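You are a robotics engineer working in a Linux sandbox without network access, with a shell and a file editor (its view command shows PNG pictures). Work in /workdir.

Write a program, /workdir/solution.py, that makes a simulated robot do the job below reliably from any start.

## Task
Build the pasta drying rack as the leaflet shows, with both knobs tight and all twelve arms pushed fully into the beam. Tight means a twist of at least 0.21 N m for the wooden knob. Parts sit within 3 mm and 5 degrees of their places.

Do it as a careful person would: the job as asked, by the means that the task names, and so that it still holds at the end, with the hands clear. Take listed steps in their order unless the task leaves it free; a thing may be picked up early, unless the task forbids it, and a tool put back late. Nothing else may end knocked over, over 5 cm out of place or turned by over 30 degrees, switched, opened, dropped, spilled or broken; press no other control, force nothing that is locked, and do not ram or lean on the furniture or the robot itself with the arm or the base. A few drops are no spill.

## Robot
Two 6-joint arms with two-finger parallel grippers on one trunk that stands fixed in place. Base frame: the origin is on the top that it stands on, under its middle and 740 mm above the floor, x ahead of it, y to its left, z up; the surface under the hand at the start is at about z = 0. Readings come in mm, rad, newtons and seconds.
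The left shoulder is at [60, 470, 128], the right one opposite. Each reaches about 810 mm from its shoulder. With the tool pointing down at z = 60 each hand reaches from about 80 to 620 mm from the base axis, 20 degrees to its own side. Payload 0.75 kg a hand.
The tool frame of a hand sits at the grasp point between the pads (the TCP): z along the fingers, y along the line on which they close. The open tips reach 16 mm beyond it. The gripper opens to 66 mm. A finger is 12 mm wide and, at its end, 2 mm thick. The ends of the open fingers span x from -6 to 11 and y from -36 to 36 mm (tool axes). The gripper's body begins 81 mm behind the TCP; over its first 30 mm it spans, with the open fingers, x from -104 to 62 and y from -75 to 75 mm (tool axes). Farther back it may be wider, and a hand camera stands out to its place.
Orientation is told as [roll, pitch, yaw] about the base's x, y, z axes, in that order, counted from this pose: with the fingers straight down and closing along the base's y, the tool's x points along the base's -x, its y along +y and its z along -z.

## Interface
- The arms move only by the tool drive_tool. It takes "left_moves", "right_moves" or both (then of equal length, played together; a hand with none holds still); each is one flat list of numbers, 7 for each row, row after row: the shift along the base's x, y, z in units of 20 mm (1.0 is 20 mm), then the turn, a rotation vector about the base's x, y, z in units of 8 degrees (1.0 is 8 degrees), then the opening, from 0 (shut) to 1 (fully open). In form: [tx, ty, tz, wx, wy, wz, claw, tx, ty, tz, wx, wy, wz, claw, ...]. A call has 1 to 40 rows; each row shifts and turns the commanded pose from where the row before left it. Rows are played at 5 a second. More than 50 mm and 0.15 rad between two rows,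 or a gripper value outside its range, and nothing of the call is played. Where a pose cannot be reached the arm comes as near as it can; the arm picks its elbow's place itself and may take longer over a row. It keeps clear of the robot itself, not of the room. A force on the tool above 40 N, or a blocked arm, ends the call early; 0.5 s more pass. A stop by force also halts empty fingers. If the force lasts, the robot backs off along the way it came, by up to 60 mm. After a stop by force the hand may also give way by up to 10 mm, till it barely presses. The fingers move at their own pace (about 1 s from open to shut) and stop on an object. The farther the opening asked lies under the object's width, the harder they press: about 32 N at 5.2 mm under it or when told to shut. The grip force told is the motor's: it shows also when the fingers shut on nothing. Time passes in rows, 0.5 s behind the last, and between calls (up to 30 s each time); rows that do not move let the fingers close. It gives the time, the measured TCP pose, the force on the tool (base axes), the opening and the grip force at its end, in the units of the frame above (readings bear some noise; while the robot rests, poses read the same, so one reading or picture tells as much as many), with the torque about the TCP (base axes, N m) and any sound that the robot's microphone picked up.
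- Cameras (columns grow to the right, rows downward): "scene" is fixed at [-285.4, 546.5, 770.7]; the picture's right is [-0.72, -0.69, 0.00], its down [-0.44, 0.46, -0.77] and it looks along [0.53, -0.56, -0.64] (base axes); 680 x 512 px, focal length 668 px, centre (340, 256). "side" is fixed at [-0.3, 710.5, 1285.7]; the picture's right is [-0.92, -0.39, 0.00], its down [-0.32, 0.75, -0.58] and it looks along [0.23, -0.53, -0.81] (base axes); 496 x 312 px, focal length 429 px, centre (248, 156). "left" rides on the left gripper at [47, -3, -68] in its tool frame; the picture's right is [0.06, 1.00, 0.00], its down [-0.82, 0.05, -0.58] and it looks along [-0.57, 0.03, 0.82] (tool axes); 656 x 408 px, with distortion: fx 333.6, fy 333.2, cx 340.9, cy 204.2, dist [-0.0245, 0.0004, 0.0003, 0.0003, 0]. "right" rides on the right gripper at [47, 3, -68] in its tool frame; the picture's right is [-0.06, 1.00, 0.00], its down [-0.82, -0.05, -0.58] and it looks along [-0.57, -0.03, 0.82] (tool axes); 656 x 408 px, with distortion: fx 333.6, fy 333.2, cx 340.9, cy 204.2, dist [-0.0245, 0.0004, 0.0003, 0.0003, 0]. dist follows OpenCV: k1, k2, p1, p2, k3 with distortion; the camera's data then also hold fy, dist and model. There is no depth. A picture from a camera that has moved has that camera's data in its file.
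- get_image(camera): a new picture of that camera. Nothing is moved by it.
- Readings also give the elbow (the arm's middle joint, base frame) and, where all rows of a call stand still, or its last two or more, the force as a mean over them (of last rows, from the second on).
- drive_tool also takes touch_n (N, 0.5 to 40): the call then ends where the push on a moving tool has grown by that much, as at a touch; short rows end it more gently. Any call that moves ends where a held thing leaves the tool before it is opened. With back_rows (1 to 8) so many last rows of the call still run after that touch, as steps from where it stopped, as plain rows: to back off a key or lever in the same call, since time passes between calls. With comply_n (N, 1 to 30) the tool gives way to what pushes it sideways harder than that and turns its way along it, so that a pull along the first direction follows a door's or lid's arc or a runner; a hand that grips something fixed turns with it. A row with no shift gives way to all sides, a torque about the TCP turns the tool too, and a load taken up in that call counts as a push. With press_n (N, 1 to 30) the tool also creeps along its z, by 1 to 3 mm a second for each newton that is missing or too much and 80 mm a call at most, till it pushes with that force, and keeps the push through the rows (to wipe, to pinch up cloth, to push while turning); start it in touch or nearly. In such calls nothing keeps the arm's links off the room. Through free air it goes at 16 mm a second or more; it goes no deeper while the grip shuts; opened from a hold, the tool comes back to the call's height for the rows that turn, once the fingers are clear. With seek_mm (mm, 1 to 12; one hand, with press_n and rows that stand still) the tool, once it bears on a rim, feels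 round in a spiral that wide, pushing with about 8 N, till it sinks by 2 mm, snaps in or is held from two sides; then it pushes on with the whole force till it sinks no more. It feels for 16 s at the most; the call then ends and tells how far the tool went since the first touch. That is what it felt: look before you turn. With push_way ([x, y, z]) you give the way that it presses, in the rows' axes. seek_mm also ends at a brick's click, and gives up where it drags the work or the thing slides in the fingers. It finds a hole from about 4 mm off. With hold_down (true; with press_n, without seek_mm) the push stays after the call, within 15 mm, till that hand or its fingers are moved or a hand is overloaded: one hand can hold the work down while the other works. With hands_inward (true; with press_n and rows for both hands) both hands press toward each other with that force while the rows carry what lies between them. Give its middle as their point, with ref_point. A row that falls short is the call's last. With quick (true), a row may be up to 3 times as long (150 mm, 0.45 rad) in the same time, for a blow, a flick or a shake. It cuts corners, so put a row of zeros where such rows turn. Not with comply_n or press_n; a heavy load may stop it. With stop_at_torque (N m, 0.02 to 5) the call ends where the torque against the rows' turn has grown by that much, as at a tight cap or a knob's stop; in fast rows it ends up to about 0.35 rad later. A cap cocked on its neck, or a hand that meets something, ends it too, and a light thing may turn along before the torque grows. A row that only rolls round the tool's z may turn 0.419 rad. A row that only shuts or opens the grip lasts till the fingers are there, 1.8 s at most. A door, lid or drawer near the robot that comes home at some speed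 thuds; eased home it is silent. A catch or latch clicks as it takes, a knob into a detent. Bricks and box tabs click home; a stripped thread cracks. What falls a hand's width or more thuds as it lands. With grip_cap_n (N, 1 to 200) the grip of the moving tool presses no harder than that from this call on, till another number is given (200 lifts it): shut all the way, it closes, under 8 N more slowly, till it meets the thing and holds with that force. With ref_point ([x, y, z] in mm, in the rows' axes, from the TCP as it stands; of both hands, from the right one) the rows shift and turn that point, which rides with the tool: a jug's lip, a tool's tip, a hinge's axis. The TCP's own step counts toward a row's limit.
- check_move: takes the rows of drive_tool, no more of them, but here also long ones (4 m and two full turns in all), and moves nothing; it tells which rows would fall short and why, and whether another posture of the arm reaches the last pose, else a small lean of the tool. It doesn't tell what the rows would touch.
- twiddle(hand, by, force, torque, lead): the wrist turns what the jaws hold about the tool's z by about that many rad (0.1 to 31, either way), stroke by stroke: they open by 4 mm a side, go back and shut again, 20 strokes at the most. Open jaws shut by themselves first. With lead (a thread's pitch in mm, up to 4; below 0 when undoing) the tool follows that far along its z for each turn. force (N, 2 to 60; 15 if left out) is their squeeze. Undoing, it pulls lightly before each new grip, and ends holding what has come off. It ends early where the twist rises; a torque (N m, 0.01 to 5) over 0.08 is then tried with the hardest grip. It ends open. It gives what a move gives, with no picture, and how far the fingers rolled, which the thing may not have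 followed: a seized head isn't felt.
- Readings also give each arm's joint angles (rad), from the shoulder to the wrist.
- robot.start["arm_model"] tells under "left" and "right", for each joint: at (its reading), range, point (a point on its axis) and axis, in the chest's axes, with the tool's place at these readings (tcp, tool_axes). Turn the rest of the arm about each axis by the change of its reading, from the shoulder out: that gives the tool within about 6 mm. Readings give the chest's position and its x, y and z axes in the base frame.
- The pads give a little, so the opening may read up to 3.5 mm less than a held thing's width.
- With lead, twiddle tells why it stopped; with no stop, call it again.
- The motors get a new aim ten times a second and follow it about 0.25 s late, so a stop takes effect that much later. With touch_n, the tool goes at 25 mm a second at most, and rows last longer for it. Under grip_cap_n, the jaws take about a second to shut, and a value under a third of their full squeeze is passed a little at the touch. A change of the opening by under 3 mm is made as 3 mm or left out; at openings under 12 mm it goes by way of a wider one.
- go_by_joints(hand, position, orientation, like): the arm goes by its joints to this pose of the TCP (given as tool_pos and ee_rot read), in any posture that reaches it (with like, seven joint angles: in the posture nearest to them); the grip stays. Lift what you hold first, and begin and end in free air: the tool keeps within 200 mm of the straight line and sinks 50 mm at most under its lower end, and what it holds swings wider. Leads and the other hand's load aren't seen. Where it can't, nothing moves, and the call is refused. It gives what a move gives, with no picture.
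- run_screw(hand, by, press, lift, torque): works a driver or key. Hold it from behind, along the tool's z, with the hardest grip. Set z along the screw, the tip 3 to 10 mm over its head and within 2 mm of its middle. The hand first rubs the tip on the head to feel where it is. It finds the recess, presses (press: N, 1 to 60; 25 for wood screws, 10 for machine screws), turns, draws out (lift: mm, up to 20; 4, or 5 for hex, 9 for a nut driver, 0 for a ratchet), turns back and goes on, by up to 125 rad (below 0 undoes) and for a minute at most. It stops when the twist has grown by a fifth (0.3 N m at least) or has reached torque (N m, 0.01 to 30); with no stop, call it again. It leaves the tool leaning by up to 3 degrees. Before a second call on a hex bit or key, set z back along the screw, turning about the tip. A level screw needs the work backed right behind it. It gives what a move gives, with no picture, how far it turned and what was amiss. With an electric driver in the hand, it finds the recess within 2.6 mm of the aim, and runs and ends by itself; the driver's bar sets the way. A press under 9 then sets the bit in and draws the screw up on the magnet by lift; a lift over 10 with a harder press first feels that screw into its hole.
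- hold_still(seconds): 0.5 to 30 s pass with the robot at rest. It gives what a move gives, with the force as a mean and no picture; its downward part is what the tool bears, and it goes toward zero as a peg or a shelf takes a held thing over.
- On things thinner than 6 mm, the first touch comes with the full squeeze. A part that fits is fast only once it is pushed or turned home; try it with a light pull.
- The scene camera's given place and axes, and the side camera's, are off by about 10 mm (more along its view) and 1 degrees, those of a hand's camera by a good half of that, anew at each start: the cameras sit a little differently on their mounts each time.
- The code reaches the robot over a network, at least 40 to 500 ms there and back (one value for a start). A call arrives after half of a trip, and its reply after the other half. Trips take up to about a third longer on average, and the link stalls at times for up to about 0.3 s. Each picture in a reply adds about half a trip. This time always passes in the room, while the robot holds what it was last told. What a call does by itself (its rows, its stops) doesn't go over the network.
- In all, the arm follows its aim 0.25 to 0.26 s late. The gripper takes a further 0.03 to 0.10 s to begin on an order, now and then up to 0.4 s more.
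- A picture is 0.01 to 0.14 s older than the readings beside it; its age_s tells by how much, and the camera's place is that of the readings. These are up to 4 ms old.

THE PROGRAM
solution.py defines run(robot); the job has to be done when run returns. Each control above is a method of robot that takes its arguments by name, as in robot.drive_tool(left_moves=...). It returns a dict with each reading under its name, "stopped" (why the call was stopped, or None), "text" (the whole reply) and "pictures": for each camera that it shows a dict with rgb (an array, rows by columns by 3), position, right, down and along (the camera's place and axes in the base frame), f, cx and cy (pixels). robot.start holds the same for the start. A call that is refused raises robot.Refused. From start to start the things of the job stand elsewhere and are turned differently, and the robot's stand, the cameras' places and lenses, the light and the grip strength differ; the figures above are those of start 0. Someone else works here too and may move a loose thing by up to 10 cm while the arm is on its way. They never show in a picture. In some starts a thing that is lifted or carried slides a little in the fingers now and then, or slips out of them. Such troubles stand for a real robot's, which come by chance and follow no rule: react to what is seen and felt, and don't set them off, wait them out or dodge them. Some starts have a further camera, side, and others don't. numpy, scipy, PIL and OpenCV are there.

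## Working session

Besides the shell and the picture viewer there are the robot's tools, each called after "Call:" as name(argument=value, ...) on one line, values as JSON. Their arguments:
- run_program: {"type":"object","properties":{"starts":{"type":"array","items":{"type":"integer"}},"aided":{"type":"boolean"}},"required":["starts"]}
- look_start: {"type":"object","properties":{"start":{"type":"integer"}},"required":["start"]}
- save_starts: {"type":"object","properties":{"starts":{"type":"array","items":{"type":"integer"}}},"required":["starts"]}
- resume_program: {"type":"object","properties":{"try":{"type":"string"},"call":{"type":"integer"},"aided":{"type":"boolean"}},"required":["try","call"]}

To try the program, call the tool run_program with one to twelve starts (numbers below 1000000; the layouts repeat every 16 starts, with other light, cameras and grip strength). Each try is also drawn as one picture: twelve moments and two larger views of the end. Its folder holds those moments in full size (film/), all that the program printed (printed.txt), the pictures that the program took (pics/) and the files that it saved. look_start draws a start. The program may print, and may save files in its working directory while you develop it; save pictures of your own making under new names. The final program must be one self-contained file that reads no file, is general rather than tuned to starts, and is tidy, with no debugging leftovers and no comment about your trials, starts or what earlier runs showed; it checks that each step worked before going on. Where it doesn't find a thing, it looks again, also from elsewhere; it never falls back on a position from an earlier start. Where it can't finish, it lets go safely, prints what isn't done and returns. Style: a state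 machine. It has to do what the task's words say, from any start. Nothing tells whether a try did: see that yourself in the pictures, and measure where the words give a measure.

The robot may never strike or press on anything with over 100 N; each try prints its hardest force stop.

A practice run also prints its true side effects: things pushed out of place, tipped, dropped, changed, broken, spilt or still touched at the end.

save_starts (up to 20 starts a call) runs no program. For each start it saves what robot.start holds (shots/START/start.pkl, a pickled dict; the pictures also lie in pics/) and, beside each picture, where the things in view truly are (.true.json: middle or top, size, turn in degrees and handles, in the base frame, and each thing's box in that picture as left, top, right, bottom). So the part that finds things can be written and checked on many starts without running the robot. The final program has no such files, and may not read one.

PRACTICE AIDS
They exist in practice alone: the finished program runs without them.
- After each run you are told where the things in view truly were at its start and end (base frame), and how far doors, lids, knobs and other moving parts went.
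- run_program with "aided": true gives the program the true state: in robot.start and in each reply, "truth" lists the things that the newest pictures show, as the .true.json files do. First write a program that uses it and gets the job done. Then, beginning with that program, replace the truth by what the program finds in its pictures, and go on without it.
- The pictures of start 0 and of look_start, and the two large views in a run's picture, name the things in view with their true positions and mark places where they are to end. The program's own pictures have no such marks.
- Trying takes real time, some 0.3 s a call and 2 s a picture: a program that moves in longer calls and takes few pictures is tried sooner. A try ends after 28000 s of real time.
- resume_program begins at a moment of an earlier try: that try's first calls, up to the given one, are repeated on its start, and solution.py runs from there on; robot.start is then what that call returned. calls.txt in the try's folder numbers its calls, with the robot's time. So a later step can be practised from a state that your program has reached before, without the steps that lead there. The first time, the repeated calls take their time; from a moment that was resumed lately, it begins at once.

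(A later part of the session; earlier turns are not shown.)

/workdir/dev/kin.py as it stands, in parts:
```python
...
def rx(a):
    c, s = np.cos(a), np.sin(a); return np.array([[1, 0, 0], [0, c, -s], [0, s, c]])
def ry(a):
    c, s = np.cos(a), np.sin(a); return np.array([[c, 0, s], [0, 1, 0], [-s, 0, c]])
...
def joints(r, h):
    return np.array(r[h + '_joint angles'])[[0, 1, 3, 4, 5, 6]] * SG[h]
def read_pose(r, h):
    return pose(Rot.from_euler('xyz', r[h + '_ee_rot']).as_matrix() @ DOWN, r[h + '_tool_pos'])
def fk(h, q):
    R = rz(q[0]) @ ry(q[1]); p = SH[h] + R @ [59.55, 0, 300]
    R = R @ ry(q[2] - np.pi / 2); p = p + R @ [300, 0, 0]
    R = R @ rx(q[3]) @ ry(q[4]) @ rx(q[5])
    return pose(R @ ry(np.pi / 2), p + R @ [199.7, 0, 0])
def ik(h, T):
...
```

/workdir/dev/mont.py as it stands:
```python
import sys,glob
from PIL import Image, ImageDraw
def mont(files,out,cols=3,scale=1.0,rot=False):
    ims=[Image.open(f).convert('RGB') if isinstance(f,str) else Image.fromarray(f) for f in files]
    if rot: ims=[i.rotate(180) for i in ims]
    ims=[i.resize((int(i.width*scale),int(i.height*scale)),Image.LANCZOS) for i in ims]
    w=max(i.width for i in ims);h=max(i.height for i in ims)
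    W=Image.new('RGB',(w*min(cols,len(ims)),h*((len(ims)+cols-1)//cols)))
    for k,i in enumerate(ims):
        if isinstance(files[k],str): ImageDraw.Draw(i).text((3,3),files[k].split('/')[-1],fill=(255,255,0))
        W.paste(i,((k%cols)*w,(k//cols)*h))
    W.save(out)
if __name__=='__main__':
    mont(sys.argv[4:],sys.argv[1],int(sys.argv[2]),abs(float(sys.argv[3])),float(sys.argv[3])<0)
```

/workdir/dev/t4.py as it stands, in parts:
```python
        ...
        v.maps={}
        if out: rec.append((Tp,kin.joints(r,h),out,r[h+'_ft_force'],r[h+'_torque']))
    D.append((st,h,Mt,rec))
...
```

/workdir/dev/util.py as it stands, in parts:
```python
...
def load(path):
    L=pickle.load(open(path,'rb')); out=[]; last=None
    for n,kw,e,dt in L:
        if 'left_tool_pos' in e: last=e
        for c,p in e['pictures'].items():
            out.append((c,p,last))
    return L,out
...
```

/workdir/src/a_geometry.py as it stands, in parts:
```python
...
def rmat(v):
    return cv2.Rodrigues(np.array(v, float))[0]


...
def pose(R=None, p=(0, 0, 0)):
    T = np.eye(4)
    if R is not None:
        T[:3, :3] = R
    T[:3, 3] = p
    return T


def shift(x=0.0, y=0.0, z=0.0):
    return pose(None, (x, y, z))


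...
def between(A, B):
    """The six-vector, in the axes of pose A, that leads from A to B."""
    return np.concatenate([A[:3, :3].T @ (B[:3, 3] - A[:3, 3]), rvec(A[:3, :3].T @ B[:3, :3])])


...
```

Call:
run_program(starts=[10], aided=true)

```text
start 10: the program ran to its end; ended at 242 s after 264 calls; force stops 0; side effects: none; picture: runs/004_start10/film.png
truly, at the start (base frame, mm): rack base middle [388.0, -146.0, 15.0], turned -83.0 degrees; cross foot middle [149.0, -191.0, 15.0], turned -101.0 degrees; rack post middle [379.0, -52.0, 15.0], turned -90.0 degrees; cross foot middle [333.0, -446.0, 15.0], turned 8.0 degrees; rack post middle [376.0, -314.0, 15.0], turned -87.0 degrees; rack beam middle [263.0, 27.0, 13.0], turned -97.0 degrees; drying arm middle [362.0, 179.0, 19.0], turned -73.0 degrees; drying arm middle [400.0, 190.0, 19.0], turned -73.0 degrees; drying arm middle [439.0, 202.0, 19.0], turned -73.0 degrees; drying arm middle [477.0, 214.0, 19.0], turned -73.0 degrees; drying arm middle [515.0, 225.0, 19.0], turned -73.0 degrees; drying arm middle [553.0, 237.0, 19.0], turned -73.0 degrees; drying arm middle [196.0, -568.0, 19.0], turned -94.0 degrees; drying arm middle [236.0, -570.0, 19.0], turned -94.0 degrees; drying arm middle [276.0, -573.0, 19.0], turned -94.0 degrees; drying arm middle [316.0, -576.0, 19.0], turned -94.0 degrees
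truly, at the end (base frame, mm): rack base middle [388.0, -146.0, 15.0], turned -83.0 degrees; cross foot middle [149.0, -191.0, 15.0], turned -101.0 degrees; rack post middle [379.0, -52.0, 15.0], turned -90.0 degrees; cross foot middle [333.0, -446.0, 15.0], turned 8.0 degrees; rack post middle [376.0, -314.0, 15.0], turned -87.0 degrees; rack beam middle [263.0, 27.0, 13.0], turned -97.0 degrees; drying arm middle [362.0, 179.0, 19.0], turned -73.0 degrees; drying arm middle [400.0, 190.0, 19.0], turned -73.0 degrees; drying arm middle [439.0, 202.0, 19.0], turned -73.0 degrees; drying arm middle [477.0, 214.0, 19.0], turned -73.0 degrees; drying arm middle [515.0, 225.0, 19.0], turned -73.0 degrees; drying arm middle [553.0, 237.0, 19.0], turned -73.0 degrees; drying arm middle [196.0, -568.0, 19.0], turned -94.0 degrees; drying arm middle [236.0, -570.0, 19.0], turned -94.0 degrees; drying arm middle [276.0, -573.0, 19.0], turned -94.0 degrees; drying arm middle [316.0, -576.0, 19.0], turned -94.0 degrees
```

```bash
cd /workdir/dev; cat > t8.py <<'EOF'
from util import *
O=pickle.load(open('../runs/004_start10/out.pkl','rb'))
def jac(h,q):
    T=kin.fk(h,q);return np.array([between(T,kin.fk(h,q+1e-5*e))/1e-5 for e in np.eye(6)]).T
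for b in (0,2):
    B=O[b*88:(b+1)*88];q0=B[0][2];Q=[];TT=[]
    for h,tag,q,T,qj,F,M,t in B:
        qm=(kin.ik(h,T)[0]+qj)/2;J=jac(h,qm);R=T[:3,:3];tau=J[:3].T@(R.T@F)/1000+J[3:].T@(R.T@M)
        Q.append((qm-q0)/DEG);TT.append(-tau)
        if tag in('far','wait'): print(tag,Q[-1],TT[-1])
    Q=np.array(Q);TT=np.array(TT)
    for j in range(6):
        s=slice(2+10*j,13+10*j);print('j',j,'pos',Q[s,j],'others',np.ptp(Q[s],axis=0));print('    tau',TT[s,j])
    E=np.array([(x[2]-q0)/DEG for x in B])-Q
    for j in range(6): p=np.polyfit(E[:,j],TT[:,j],1);print(j,'kp Nm/deg',p,'res',np.std(TT[:,j]-np.polyval(p,E[:,j])).round(3),'range e',np.percentile(E[:,j],[3,97]),'tau',np.percentile(TT[:,j],[3,97]))
EOF
python3 t8.py
```

```text
far [ 0.26 -0.49  1.13 -0.42 -0.16  0.38] [-0.07 -0.45 -2.78 -0.18 -2.12 -0.04]
wait [ 0.26 -0.49  1.13 -0.44 -0.24  0.5 ] [-0.04 -0.63 -2.71 -0.11 -2.   -0.01]
wait [ 0.26 -0.21  1.06 -0.44 -0.26  0.45] [ 0.02 -1.19 -4.3  -0.13 -2.51 -0.04]
j 0 pos [0.26 0.78 1.16 1.55 2.04 2.01 1.85 1.55 1.41 0.75 0.45] others [1.78 0.07 0.41 0.27 0.22 0.35]
    tau [ 0.02  0.09  0.55  0.15  0.5  -0.01 -0.25  0.18 -0.11 -0.06 -0.21]
j 1 pos [-0.16 -0.11  0.46  1.02  1.49  1.61  1.6   1.6   1.58  1.36  1.27] others [0.13 1.77 0.17 0.19 0.31 0.13]
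    tau [-0.31  0.21  0.29  0.43  0.47 -0.84 -1.59 -0.29 -1.61  0.6  -2.38]
j 2 pos [0.71 0.67 1.35 1.63 2.15 2.36 2.37 2.15 1.68 1.27 0.85] others [0.03 0.56 1.7  0.23 0.3  0.09]
    tau [-0.55  4.31  4.43  4.34  3.45  4.38 -1.34 -1.98 -2.57 -2.26 -2.57]
j 3 pos [-0.71 -0.21  0.27  0.77  1.26  1.1   1.06  0.75  0.47 -0.02 -0.31] others [0.07 0.1  0.33 1.96 0.11 0.24]
    tau [-0.07  0.02  0.29  0.19  0.12 -0.02 -0.16 -0.06 -0.06 -0.16  0.04]
j 4 pos [-0.03 -0.09  0.32  0.97  1.43  1.43  1.22  1.22  1.04  0.41  0.34] others [0.03 0.13 0.13 0.25 1.52 0.07]
    tau [ 0.71  1.44  2.21  1.23  1.65  0.97  1.71  0.51  0.56  1.18 -0.28]
j 5 pos [0.26 0.94 1.04 1.67 2.08 2.08 2.08 1.53 1.35 1.35 0.5 ] others [0.03 0.12 0.04 0.15 0.79 1.82]
    tau [ 0.    0.03 -0.04  0.02 -0.02 -0.04  0.01 -0.02 -0.03 -0.08  0.02]
0 kp Nm/deg [0.41 0.13] res 0.204 range e [-0.49 -0.04] tau [-0.38  0.4 ]
1 kp Nm/deg [ 0.16 -0.6 ] res 0.866 range e [-1.12  0.53] tau [-2.32  0.68]
2 kp Nm/deg [6.82 4.86] res 1.448 range e [-1.39 -0.1 ] tau [-4.21  4.36]
3 kp Nm/deg [ 0.19 -0.15] res 0.112 range e [0.35 0.73] tau [-0.23  0.19]
4 kp Nm/deg [-0.28  0.27] res 1.63 range e [-0.15  0.68] tau [-2.6   3.02]
5 kp Nm/deg [0.07 0.01] res 0.024 range e [-0.79 -0.06] tau [-0.06  0.04]
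far [ 0.35 -0.54  1.26 -0.3  -0.07  0.46] [ 0.79  0.17 -2.29 -0.19 -1.97 -0.06]
wait [ 0.36 -0.48  1.26 -0.32 -0.09  0.48] [ 0.95 -0.39 -2.71 -0.22 -2.1  -0.05]
wait [ 0.35 -0.44  1.14 -0.31 -0.11  0.46] [-0.11 -0.19 -2.17 -0.42 -1.68  0.02]
j 0 pos [0.35 0.68 1.14 1.72 2.05 2.06 1.67 1.37 1.16 0.75 0.3 ] others [1.76 0.42 0.58 0.34 0.26 0.5 ]
    tau [-0.11  1.07  0.39  0.35  0.78  0.38  0.6   0.05  0.3   0.24  0.34]
j 1 pos [-0.04  0.14  0.63  1.24  1.47  1.5   1.53  1.56  1.54  1.55  1.44] others [0.15 1.6  0.31 0.54 0.64 0.64]
    tau [-1.64  0.15  0.75  0.66  1.23 -0.22 -0.91 -0.78 -0.99 -0.85 -3.07]
j 2 pos [0.31 0.57 0.77 1.69 1.91 1.86 1.92 1.68 1.44 1.29 0.79] others [0.05 0.4  1.61 0.08 0.42 0.25]
    tau [-1.84  3.63  3.71  3.78  3.69  0.88  1.29 -2.25 -2.18  0.49 -1.74]
j 3 pos [-0.42 -0.07  0.38  0.66  1.29  1.36  1.01  0.96  0.59  0.1  -0.27] others [0.05 0.11 0.66 1.78 0.42 0.11]
    tau [-0.2  -0.19 -0.31 -0.18  0.   -0.24 -0.13 -0.22 -0.19 -0.02  0.28]
j 4 pos [0.06 0.01 0.79 1.05 1.72 2.03 1.98 1.49 1.56 0.83 0.48] others [0.06 0.12 0.33 0.17 2.01 0.35]
    tau [ 2.24  2.8   1.13  1.04  0.86 -0.73 -1.54 -0.37 -1.53  0.44  0.48]
j 5 pos [0.16 0.38 1.22 1.71 2.13 2.13 1.63 1.63 0.92 0.95 0.53] others [0.02 0.13 0.17 0.33 0.71 1.97]
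    tau [ 0.   -0.02 -0.05 -0.04 -0.05  0.02  0.02  0.05  0.01 -0.05 -0.09]
0 kp Nm/deg [1.02 0.24] res 0.656 range e [-0.39  0.01] tau [-1.33  1.  ]
1 kp Nm/deg [ 0.46 -0.33] res 1.032 range e [-1.51  0.46] tau [-2.44  1.39]
2 kp Nm/deg [4.84 1.32] res 1.73 range e [-1.14  0.39] tau [-3.93  3.89]
3 kp Nm/deg [ 0.09 -0.1 ] res 0.23 range e [0.13 0.66] tau [-0.4   0.35]
4 kp Nm/deg [-0.88 -0.05] res 1.699 range e [-0.45  0.36] tau [-2.44  2.9 ]
5 kp Nm/deg [-0.04 -0.01] res 0.038 range e [-0.56  0.11] tau [-0.07  0.06]
```

```bash
cd /workdir/dev; sed -i 's/if out: rec.append((Tp,/if out: rec.append((Tc,/' t4.py; python3 t4.py >/dev/null; python3 t5.py > /dev/null; python3 t7.py | grep -E 'link0|all'; python3 - <<'EOF'
from util import *
O=pickle.load(open('../runs/004_start10/out.pkl','rb'))
q0=O[0][2]
for h,tag,q,T,qj,F,M,t in O[2:13]+O[53:60]: print((q-q0)/DEG,(qj-q0)/DEG,(kin.ik(h,T)[0]-q0)/DEG)
EOF
```

```text
12 left link0  5.0 [0.84 0.37 0.47 0.17 0.25 0.1 ] [ 0.56  0.25 -0.11 -3.66  1.42  2.44  4.58  2.92  0.93 -0.2  -0.14  0.58]
12 left all    2.9 [0.75 0.51 0.34 0.12 0.2  0.1 ] 
6 left link0  5.0 [0.61 0.29 0.33 0.17 0.27 0.06] [-0.32  0.01 -0.61  1.87 -1.64  1.33 -8.58 -1.61  0.85  0.09  0.49 -0.32]
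6 left all    3.5 [0.43 0.47 0.33 0.11 0.17 0.07] 
6 right link0  3.8 [0.54 0.32 0.38 0.23 0.19 0.08] [-0.47 -0.59 -0.12  3.06 -0.14 -1.39 -0.71 -3.4  -0.17  0.11  0.63 -0.48]
6 right all    2.7 [0.43 0.36 0.41 0.12 0.22 0.07] 
[0. 0. 0. 0. 0. 0.] [ 0.22 -0.18  1.08 -0.4  -0.24  0.45] [ 0.3  -0.24  1.03 -0.48 -0.28  0.44]
[0.5 0.  0.  0.  0.  0. ] [ 0.74 -0.18  1.08 -0.57 -0.24  0.51] [ 0.81 -0.27  1.1  -0.69 -0.36  0.62]
[1. 0. 0. 0. 0. 0.] [ 1.14 -0.18  1.08 -0.69 -0.13  0.51] [ 1.18 -0.3   1.08 -0.69 -0.15  0.58]
[1.5 0.  0.  0.  0.  0. ] [ 1.54 -0.18  0.96 -0.57 -0.24  0.51] [ 1.56 -0.25  0.95 -0.6  -0.31  0.59]
[2. 0. 0. 0. 0. 0.] [ 2.06 -0.18  0.96 -0.52 -0.07  0.51] [ 2.02 -0.25  0.91 -0.44 -0.1   0.54]
[1.7 0.  0.  0.  0.  0. ] [ 2.06 -0.18  0.85 -0.52 -0.07  0.22] [ 1.97 -0.29  0.95 -0.52 -0.19  0.23]
[1.4 0.  0.  0.  0.  0. ] [ 1.83 -0.18  0.73 -0.57 -0.07  0.45] [ 1.86 -0.26  0.82 -0.69 -0.09  0.46]
[1.1 0.  0.  0.  0.  0. ] [ 1.54 -0.18  0.73 -0.57 -0.13  0.45] [ 1.56 -0.24  0.81 -0.77 -0.18  0.58]
[0.8 0.  0.  0.  0.  0. ] [ 1.43 -0.18  0.73 -0.69 -0.13  0.51] [ 1.4  -0.19  0.7  -0.73 -0.09  0.64]
[0.4 0.  0.  0.  0.  0. ] [ 0.74 -0.18  0.73 -0.52 -0.07  0.45] [ 0.75 -0.25  0.81 -0.6  -0.17  0.53]
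[0. 0. 0. 0. 0. 0.] [ 0.45 -0.18  0.68 -0.52 -0.07  0.34] [ 0.44 -0.15  0.68 -0.6  -0.14  0.39]
[0.  0.  0.  0.  0.  0.5] [ 0.22  0.51  0.73 -0.52 -0.47  0.91] [ 0.28  0.5   0.65 -0.61 -0.43  0.97]
[0. 0. 0. 0. 0. 1.] [ 0.22  0.51  0.73 -0.57 -0.47  1.03] [ 0.25  0.48  0.66 -0.6  -0.42  1.06]
[0.  0.  0.  0.  0.  1.5] [ 0.22  0.51  0.73 -0.52 -0.47  1.66] [ 0.3   0.48  0.64 -0.6  -0.4   1.68]
[0. 0. 0. 0. 0. 2.] [ 0.22  0.39  0.73 -0.57 -0.47  2.06] [ 0.28  0.45  0.67 -0.72 -0.43  2.1 ]
[0.  0.  0.  0.  0.  1.7] [ 0.22  0.39  0.68 -0.57 -0.36  2.06] [ 0.28  0.45  0.66 -0.72 -0.41  2.1 ]
[0.  0.  0.  0.  0.  1.4] [ 0.22  0.39  0.68 -0.57 -0.36  2.06] [ 0.28  0.44  0.65 -0.72 -0.4   2.1 ]
[0.  0.  0.  0.  0.  1.1] [ 0.22  0.39  0.68 -0.52 -0.36  1.54] [ 0.25  0.42  0.68 -0.6  -0.37  1.52]
```

```bash
cd /workdir/dev; cat > t9.py <<'EOF'
from util import *
from scipy.optimize import least_squares
def lever(q):
    R1=ry(q[1]);R2=ry(q[1]+q[2]-np.pi/2);R3=R2@rx(q[3]);R5=R3@ry(q[4])@rx(q[5]);t=R5[:,0]
    return np.array([0,(R1@[.19,0,.98])[0]+.55*R2[0,0]+.12*t[0],R2[0,0]+.2*t[0],np.cross(t,-EZ)@R2[:,0],np.cross(t,-EZ)@R3[:,1],np.cross(R5[:,2],-EZ)@t])
S=[]
for st in(6,12):
  L=pickle.load(open(f'../runs/003_start{st}/log.pkl','rb'))
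  for h in kin.SH:
    T=kin.read_pose(L[0][2],h);rows=[]
    for n,kw,e,dt in L:
        if h+'_moves' in kw:
            q0=kin.ik(h,T)[0]
            for r in np.reshape(kw[h+'_moves'],(-1,7)): T=pose(rmat(r[3:6]*8*DEG)@T[:3,:3],T[:3,3]+20*r[:3])
            rows.append((T,kin.joints(e,h),np.tanh((kin.ik(h,T)[0]-q0)/.03)))
    S.append((h,rows))
def res(x):
    o=[]
    for i,(h,rows) in enumerate(S):
        y=x[18+6*i:24+6*i]
        for T,q,d in rows:
            g=lever(q);c=kin.ik(h,shift(*y[:3])@T@pose(rmat(y[3:]*DEG)))[0]
            o.append((q-c)/DEG-x[:6]*g+(x[6:12]+x[12:18]*abs(g))*d)
    return np.r_[np.ravel(o),x*.01]
s=least_squares(res,np.zeros(42));print('sag',s.x[:6],'w',s.x[6:12],'wl',s.x[12:18]);print(s.x[18:].reshape(-1,6));print(s.fun[:-42].reshape(-1,6).std(0))
EOF
python3 t9.py
```

```text
sag [ 0.    1.81 -0.22 -0.19 -0.68 -1.6 ] w [0.28 1.53 3.19 0.5  0.2  1.05] wl [ 0.   -0.59 -2.66 -0.12 -0.16 -1.07]
[[-1.14  2.08  8.44  0.22 -0.89  0.19]
 [-3.56 -1.24  4.26 -0.25 -0.74 -0.15]
 [-4.14  3.43  7.15 -0.16 -0.77  0.34]
 [ 2.72 -1.09 10.57 -0.    3.08  5.78]]
[1.08 1.67 1.64 2.   1.72 2.58]
```

```bash
cd /workdir; ls -la . src dev runs; cat src/a_geometry.py src/b_shapes.py
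```

```text
.:
total 40
drwxr-xr-x  9 agent agent 4096 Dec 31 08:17 .
drwxr-xr-x 22 root  root  4096 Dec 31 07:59 ..
drwxr-xr-x  2 agent agent 4096 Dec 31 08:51 dev
drwxr-xr-x  2 agent agent 4096 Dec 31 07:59 pics
drwxr-xr-x  8 agent agent 4096 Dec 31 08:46 runs
drwxr-xr-x 18 agent agent 4096 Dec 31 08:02 shots
-rw-r--r--  1 agent agent 4086 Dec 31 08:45 solution.py
drwxr-xr-x  2 agent agent 4096 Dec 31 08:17 src
drwxr-xr-x  3 agent agent 4096 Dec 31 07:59 start0
drwxr-xr-x  2 agent agent 4096 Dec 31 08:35 tmp

dev:
total 72
drwxr-xr-x 2 agent agent 4096 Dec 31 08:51 .
drwxr-xr-x 9 agent agent 4096 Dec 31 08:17 ..
-rw-r--r-- 1 agent agent 2967 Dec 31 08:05 e1.py
-rw-r--r-- 1 agent agent 3367 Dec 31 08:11 e2.py
-rw-r--r-- 1 agent agent 1977 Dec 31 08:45 e3.py
-rw-r--r-- 1 agent agent 2109 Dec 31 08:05 kin.py
-rw-r--r-- 1 agent agent  785 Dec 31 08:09 mont.py
-rw-r--r-- 1 agent agent  812 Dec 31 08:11 t.py
-rw-r--r-- 1 agent agent  808 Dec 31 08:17 t1.py
-rw-r--r-- 1 agent agent 3688 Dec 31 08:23 t2.py
-rw-r--r-- 1 agent agent 3610 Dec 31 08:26 t3.py
-rw-r--r-- 1 agent agent 1889 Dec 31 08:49 t4.py
-rw-r--r-- 1 agent agent 1523 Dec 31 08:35 t5.py
-rw-r--r-- 1 agent agent 1537 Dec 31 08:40 t6.py
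-rw-r--r-- 1 agent agent 1435 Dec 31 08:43 t7.py
-rw-r--r-- 1 agent agent  894 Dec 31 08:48 t8.py
-rw-r--r-- 1 agent agent 1198 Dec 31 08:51 t9.py
-rw-r--r-- 1 agent agent 1369 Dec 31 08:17 util.py

runs:
total 32
drwxr-xr-x 8 agent agent 4096 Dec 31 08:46 .
drwxr-xr-x 9 agent agent 4096 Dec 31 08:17 ..
drwxr-xr-x 4 agent agent 4096 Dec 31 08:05 002_start0
drwxr-xr-x 4 agent agent 4096 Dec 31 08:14 003_start1
drwxr-xr-x 4 agent agent 4096 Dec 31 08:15 003_start12
drwxr-xr-x 4 agent agent 4096 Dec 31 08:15 003_start3
drwxr-xr-x 4 agent agent 4096 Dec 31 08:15 003_start6
drwxr-xr-x 4 agent agent 4096 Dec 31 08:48 004_start10

src:
total 36
drwxr-xr-x 2 agent agent  4096 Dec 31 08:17 .
drwxr-xr-x 9 agent agent  4096 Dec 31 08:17 ..
-rw-r--r-- 1 agent agent  2248 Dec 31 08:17 a_geometry.py
-rw-r--r-- 1 agent agent  4368 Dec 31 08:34 b_shapes.py
-rw-r--r-- 1 agent agent 12952 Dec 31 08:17 c_match.py
import cv2
import numpy as np
from scipy.spatial.transform import Rotation


# ---------------------------------------------------------------- geometry

EX, EY, EZ = np.eye(3)
DEG = np.pi / 180
norm = np.linalg.norm


def rx(a):
    c, s = np.cos(a), np.sin(a)
    return np.array([[1, 0, 0], [0, c, -s], [0, s, c]])


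def ry(a):
    c, s = np.cos(a), np.sin(a)
    return np.array([[c, 0, s], [0, 1, 0], [-s, 0, c]])


def rz(a):
    c, s = np.cos(a), np.sin(a)
    return np.array([[c, -s, 0], [s, c, 0], [0, 0, 1]])


def rvec(R):
    axis = 0.5 * np.array([R[2, 1] - R[1, 2], R[0, 2] - R[2, 0], R[1, 0] - R[0, 1]])
    s, c = np.sqrt(axis @ axis), 0.5 * (R[0, 0] + R[1, 1] + R[2, 2] - 1)
    if c < -0.99:
        return Rotation.from_matrix(R).as_rotvec()
    return axis if s < 1e-9 else axis * (np.arctan2(s, c) / s)


def rmat(v):
    return cv2.Rodrigues(np.array(v, float))[0]


def skew(v):
    return np.array([[0, -v[2], v[1]], [v[2], 0, -v[0]], [-v[1], v[0], 0]])


def unit(v):
    return np.asarray(v, float) / max(norm(v), 1e-9)


def wrap(a, period=2 * np.pi):
    return (a + period / 2) % period - period / 2


def pose(R=None, p=(0, 0, 0)):
    T = np.eye(4)
    if R is not None:
        T[:3, :3] = R
    T[:3, 3] = p
    return T


def shift(x=0.0, y=0.0, z=0.0):
    return pose(None, (x, y, z))


def inv(T):
    return pose(T[:3, :3].T, -T[:3, :3].T @ T[:3, 3])


def apply(T, points):
    return np.asarray(points, float) @ T[:3, :3].T + T[:3, 3]


def step(xi):
    """The pose change that a six-vector (shift, rotation vector) stands for."""
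    return pose(rmat(xi[3:]), xi[:3])


def between(A, B):
    """The six-vector, in the axes of pose A, that leads from A to B."""
    return np.concatenate([A[:3, :3].T @ (B[:3, 3] - A[:3, 3]), rvec(A[:3, :3].T @ B[:3, :3])])


def adjoint(T):
    """Carries small six-vectors from the axes of T to those that T is given in."""
    A = np.zeros((6, 6))
    A[:3, :3] = A[3:, 3:] = T[:3, :3]
    A[:3, 3:] = skew(T[:3, 3]) @ T[:3, :3]
    return A


def spread(mm, degrees):
    """A pose covariance from standard deviations."""
    return np.diag(np.concatenate([np.ones(3) * mm, np.ones(3) * degrees * DEG]) ** 2)


def heading(T):
    return np.arctan2(T[1, 0], T[0, 0])
from a_geometry import *  # dev


# ---------------------------------------------------------------- the parts' shapes

class Shape:
    """Edges to look for, and solids that hide things, in a part's own axes."""

    def __init__(self):
        self.lines = []   # from, to, the normals of the two faces, the way to the darker side
        self.rings = []   # centre, outward axis, radius, whether it is the rim of a dark hole
        self.rods = []    # from, to, radius
        self.boxes = []   # low corner, high corner

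    def line(self, a, b, n1, n2, dark=(0, 0, 0)):
        self.lines.append(np.array([a, b, n1, n2, dark], float))

    def box(self, low, high):
        self.boxes.append(np.array([low, high], float))

    def prism(self, outline, half):
        """Edges of a counter-clockwise (x, z) outline drawn out along y."""
        points = [np.array([x, 0, z], float) for x, z in outline]
        sides = list(zip(points, points[1:] + points[:1]))
        normals = [unit(np.cross(EY, b - a)) for a, b in sides]
        for i, (a, b) in enumerate(sides):
            self.line(a - half * EY, a + half * EY, normals[i], normals[i - 1])
            for s in (-1, 1):
                self.line(a + s * half * EY, b + s * half * EY, normals[i], s * EY)

    def block(self, x0, x1, half, z0, z1):
        self.prism([(x0, z0), (x1, z0), (x1, z1), (x0, z1)], half)
        self.box((x0, -half, z0), (x1, half, z1))

    def ring(self, centre, axis, radius, hole=False):
        self.rings.append((np.array(centre, float), np.array(axis, float), radius, hole))

    def rod(self, a, b, radius, bevel=0.0):
        a, b = np.array(a, float), np.array(b, float)
        self.rods.append((a, b, radius))
        self.ring(a, unit(a - b), radius - bevel)
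        self.ring(b, unit(b - a), radius - bevel)


# Long parts lie along their own x. Outer sizes are those that show, a little inside the rounded edges.
SLOT_X, POST_X = 105.0, 46.0
ARM_XS = (-115.0, -69.0, -23.0, 23.0, 69.0, 115.0)
TENON, STUD = 22.0, 40.0


def base_shape():
    s = Shape()
    a, b, end, m = SLOT_X - 15.35, SLOT_X + 15.2, 134.2, 10.05
    s.prism([(-end, -14.3), (end, -14.3), (end, 15), (b, 15), (b, 0.4), (a, 0.4), (a, 15),
             (-a, 15), (-a, 0.4), (-b, 0.4), (-b, 15), (-end, 15)], 34.7)
    for x0, x1, top in ((-end, end, 0.4), (-a, a, 15), (b, end, 15), (-end, -b, 15)):
        s.box((x0, -34.7, -14.3), (x1, 34.7, top))
    for x in (-POST_X, POST_X):
        for out in (EX, EY, -EX, -EY):
            middle, along = np.array([x, 0, 15]) + m * out, np.cross(EZ, out)
            s.line(middle - m * along, middle + m * along, EZ, EZ, -out)
    return s


def foot_shape():
    s = Shape()
    n, end, low, high = 35.4, 79.7, -14.3, 14.7
    s.prism([(-end, low), (-n, low), (-n, -0.6), (n, -0.6), (n, low), (end, low), (end, high), (-end, high)], 14.55)
    for x0, x1, bottom in ((-end, end, -0.6), (-end, -n, low), (n, end, low)):
        s.box((x0, -14.55, bottom), (x1, 14.55, high))
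    return s


def post_shape():
    s = Shape()
    s.block(-99.7, 99.7, 14.7, -14.7, 14.7)
    s.block(-100 - TENON, -99.7, 9.85, -9.85, 9.85)
    s.rod((99.7, 0, 0), (99.7 + STUD, 0, 0), 3.6, 0.3)
    return s


def beam_shape():
    s = Shape()
    s.block(-134.7, 134.7, 19.45, -12.7, 12.4)
    for side in (-1, 1):
        for x in (-POST_X, POST_X):
            s.ring((x, 0, 12.9 * side), side * EZ, 4.35, hole=True)
        for x in ARM_XS:
            s.ring((x, 20.2 * side, 0), side * EY, 4.95, hole=True)
    return s


def rod_shape(a, b, radius, bevel):
    s = Shape()
    s.rod(a, b, radius, bevel)
    return s


def finger_shape(gap):
    """The straight edges that the fingers show to their own camera, in tool axes."""
    s = Shape()
    for side in (-1, 1):
        for a, b, dark in (((10.28, 1.85, 14.8), (18.49, 20.39, -26.7), (0, -side, -1)),
                           ((1.5, -0.05, 15.25), (9.3, -0.05, 15.25), (0, side, 0)),
                           ((0.14, -0.06, 14.8), (-17.62, 4.93, -33.7), (0, side, 0))):
            s.line(*[(x, side * (gap / 2 + y), z) for x, y, z in (a, b)], EX, EX, dark)
    return s


SHAPES = {'base': base_shape(), 'foot': foot_shape(), 'post': post_shape(), 'beam': beam_shape(),
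          'knob': rod_shape((0, 0, -11), (0, 0, 11), 14.0, 0.5),
          'arm': rod_shape((-75, 0, 0), (75, 0, 0), 4.9, 0.4)}
```

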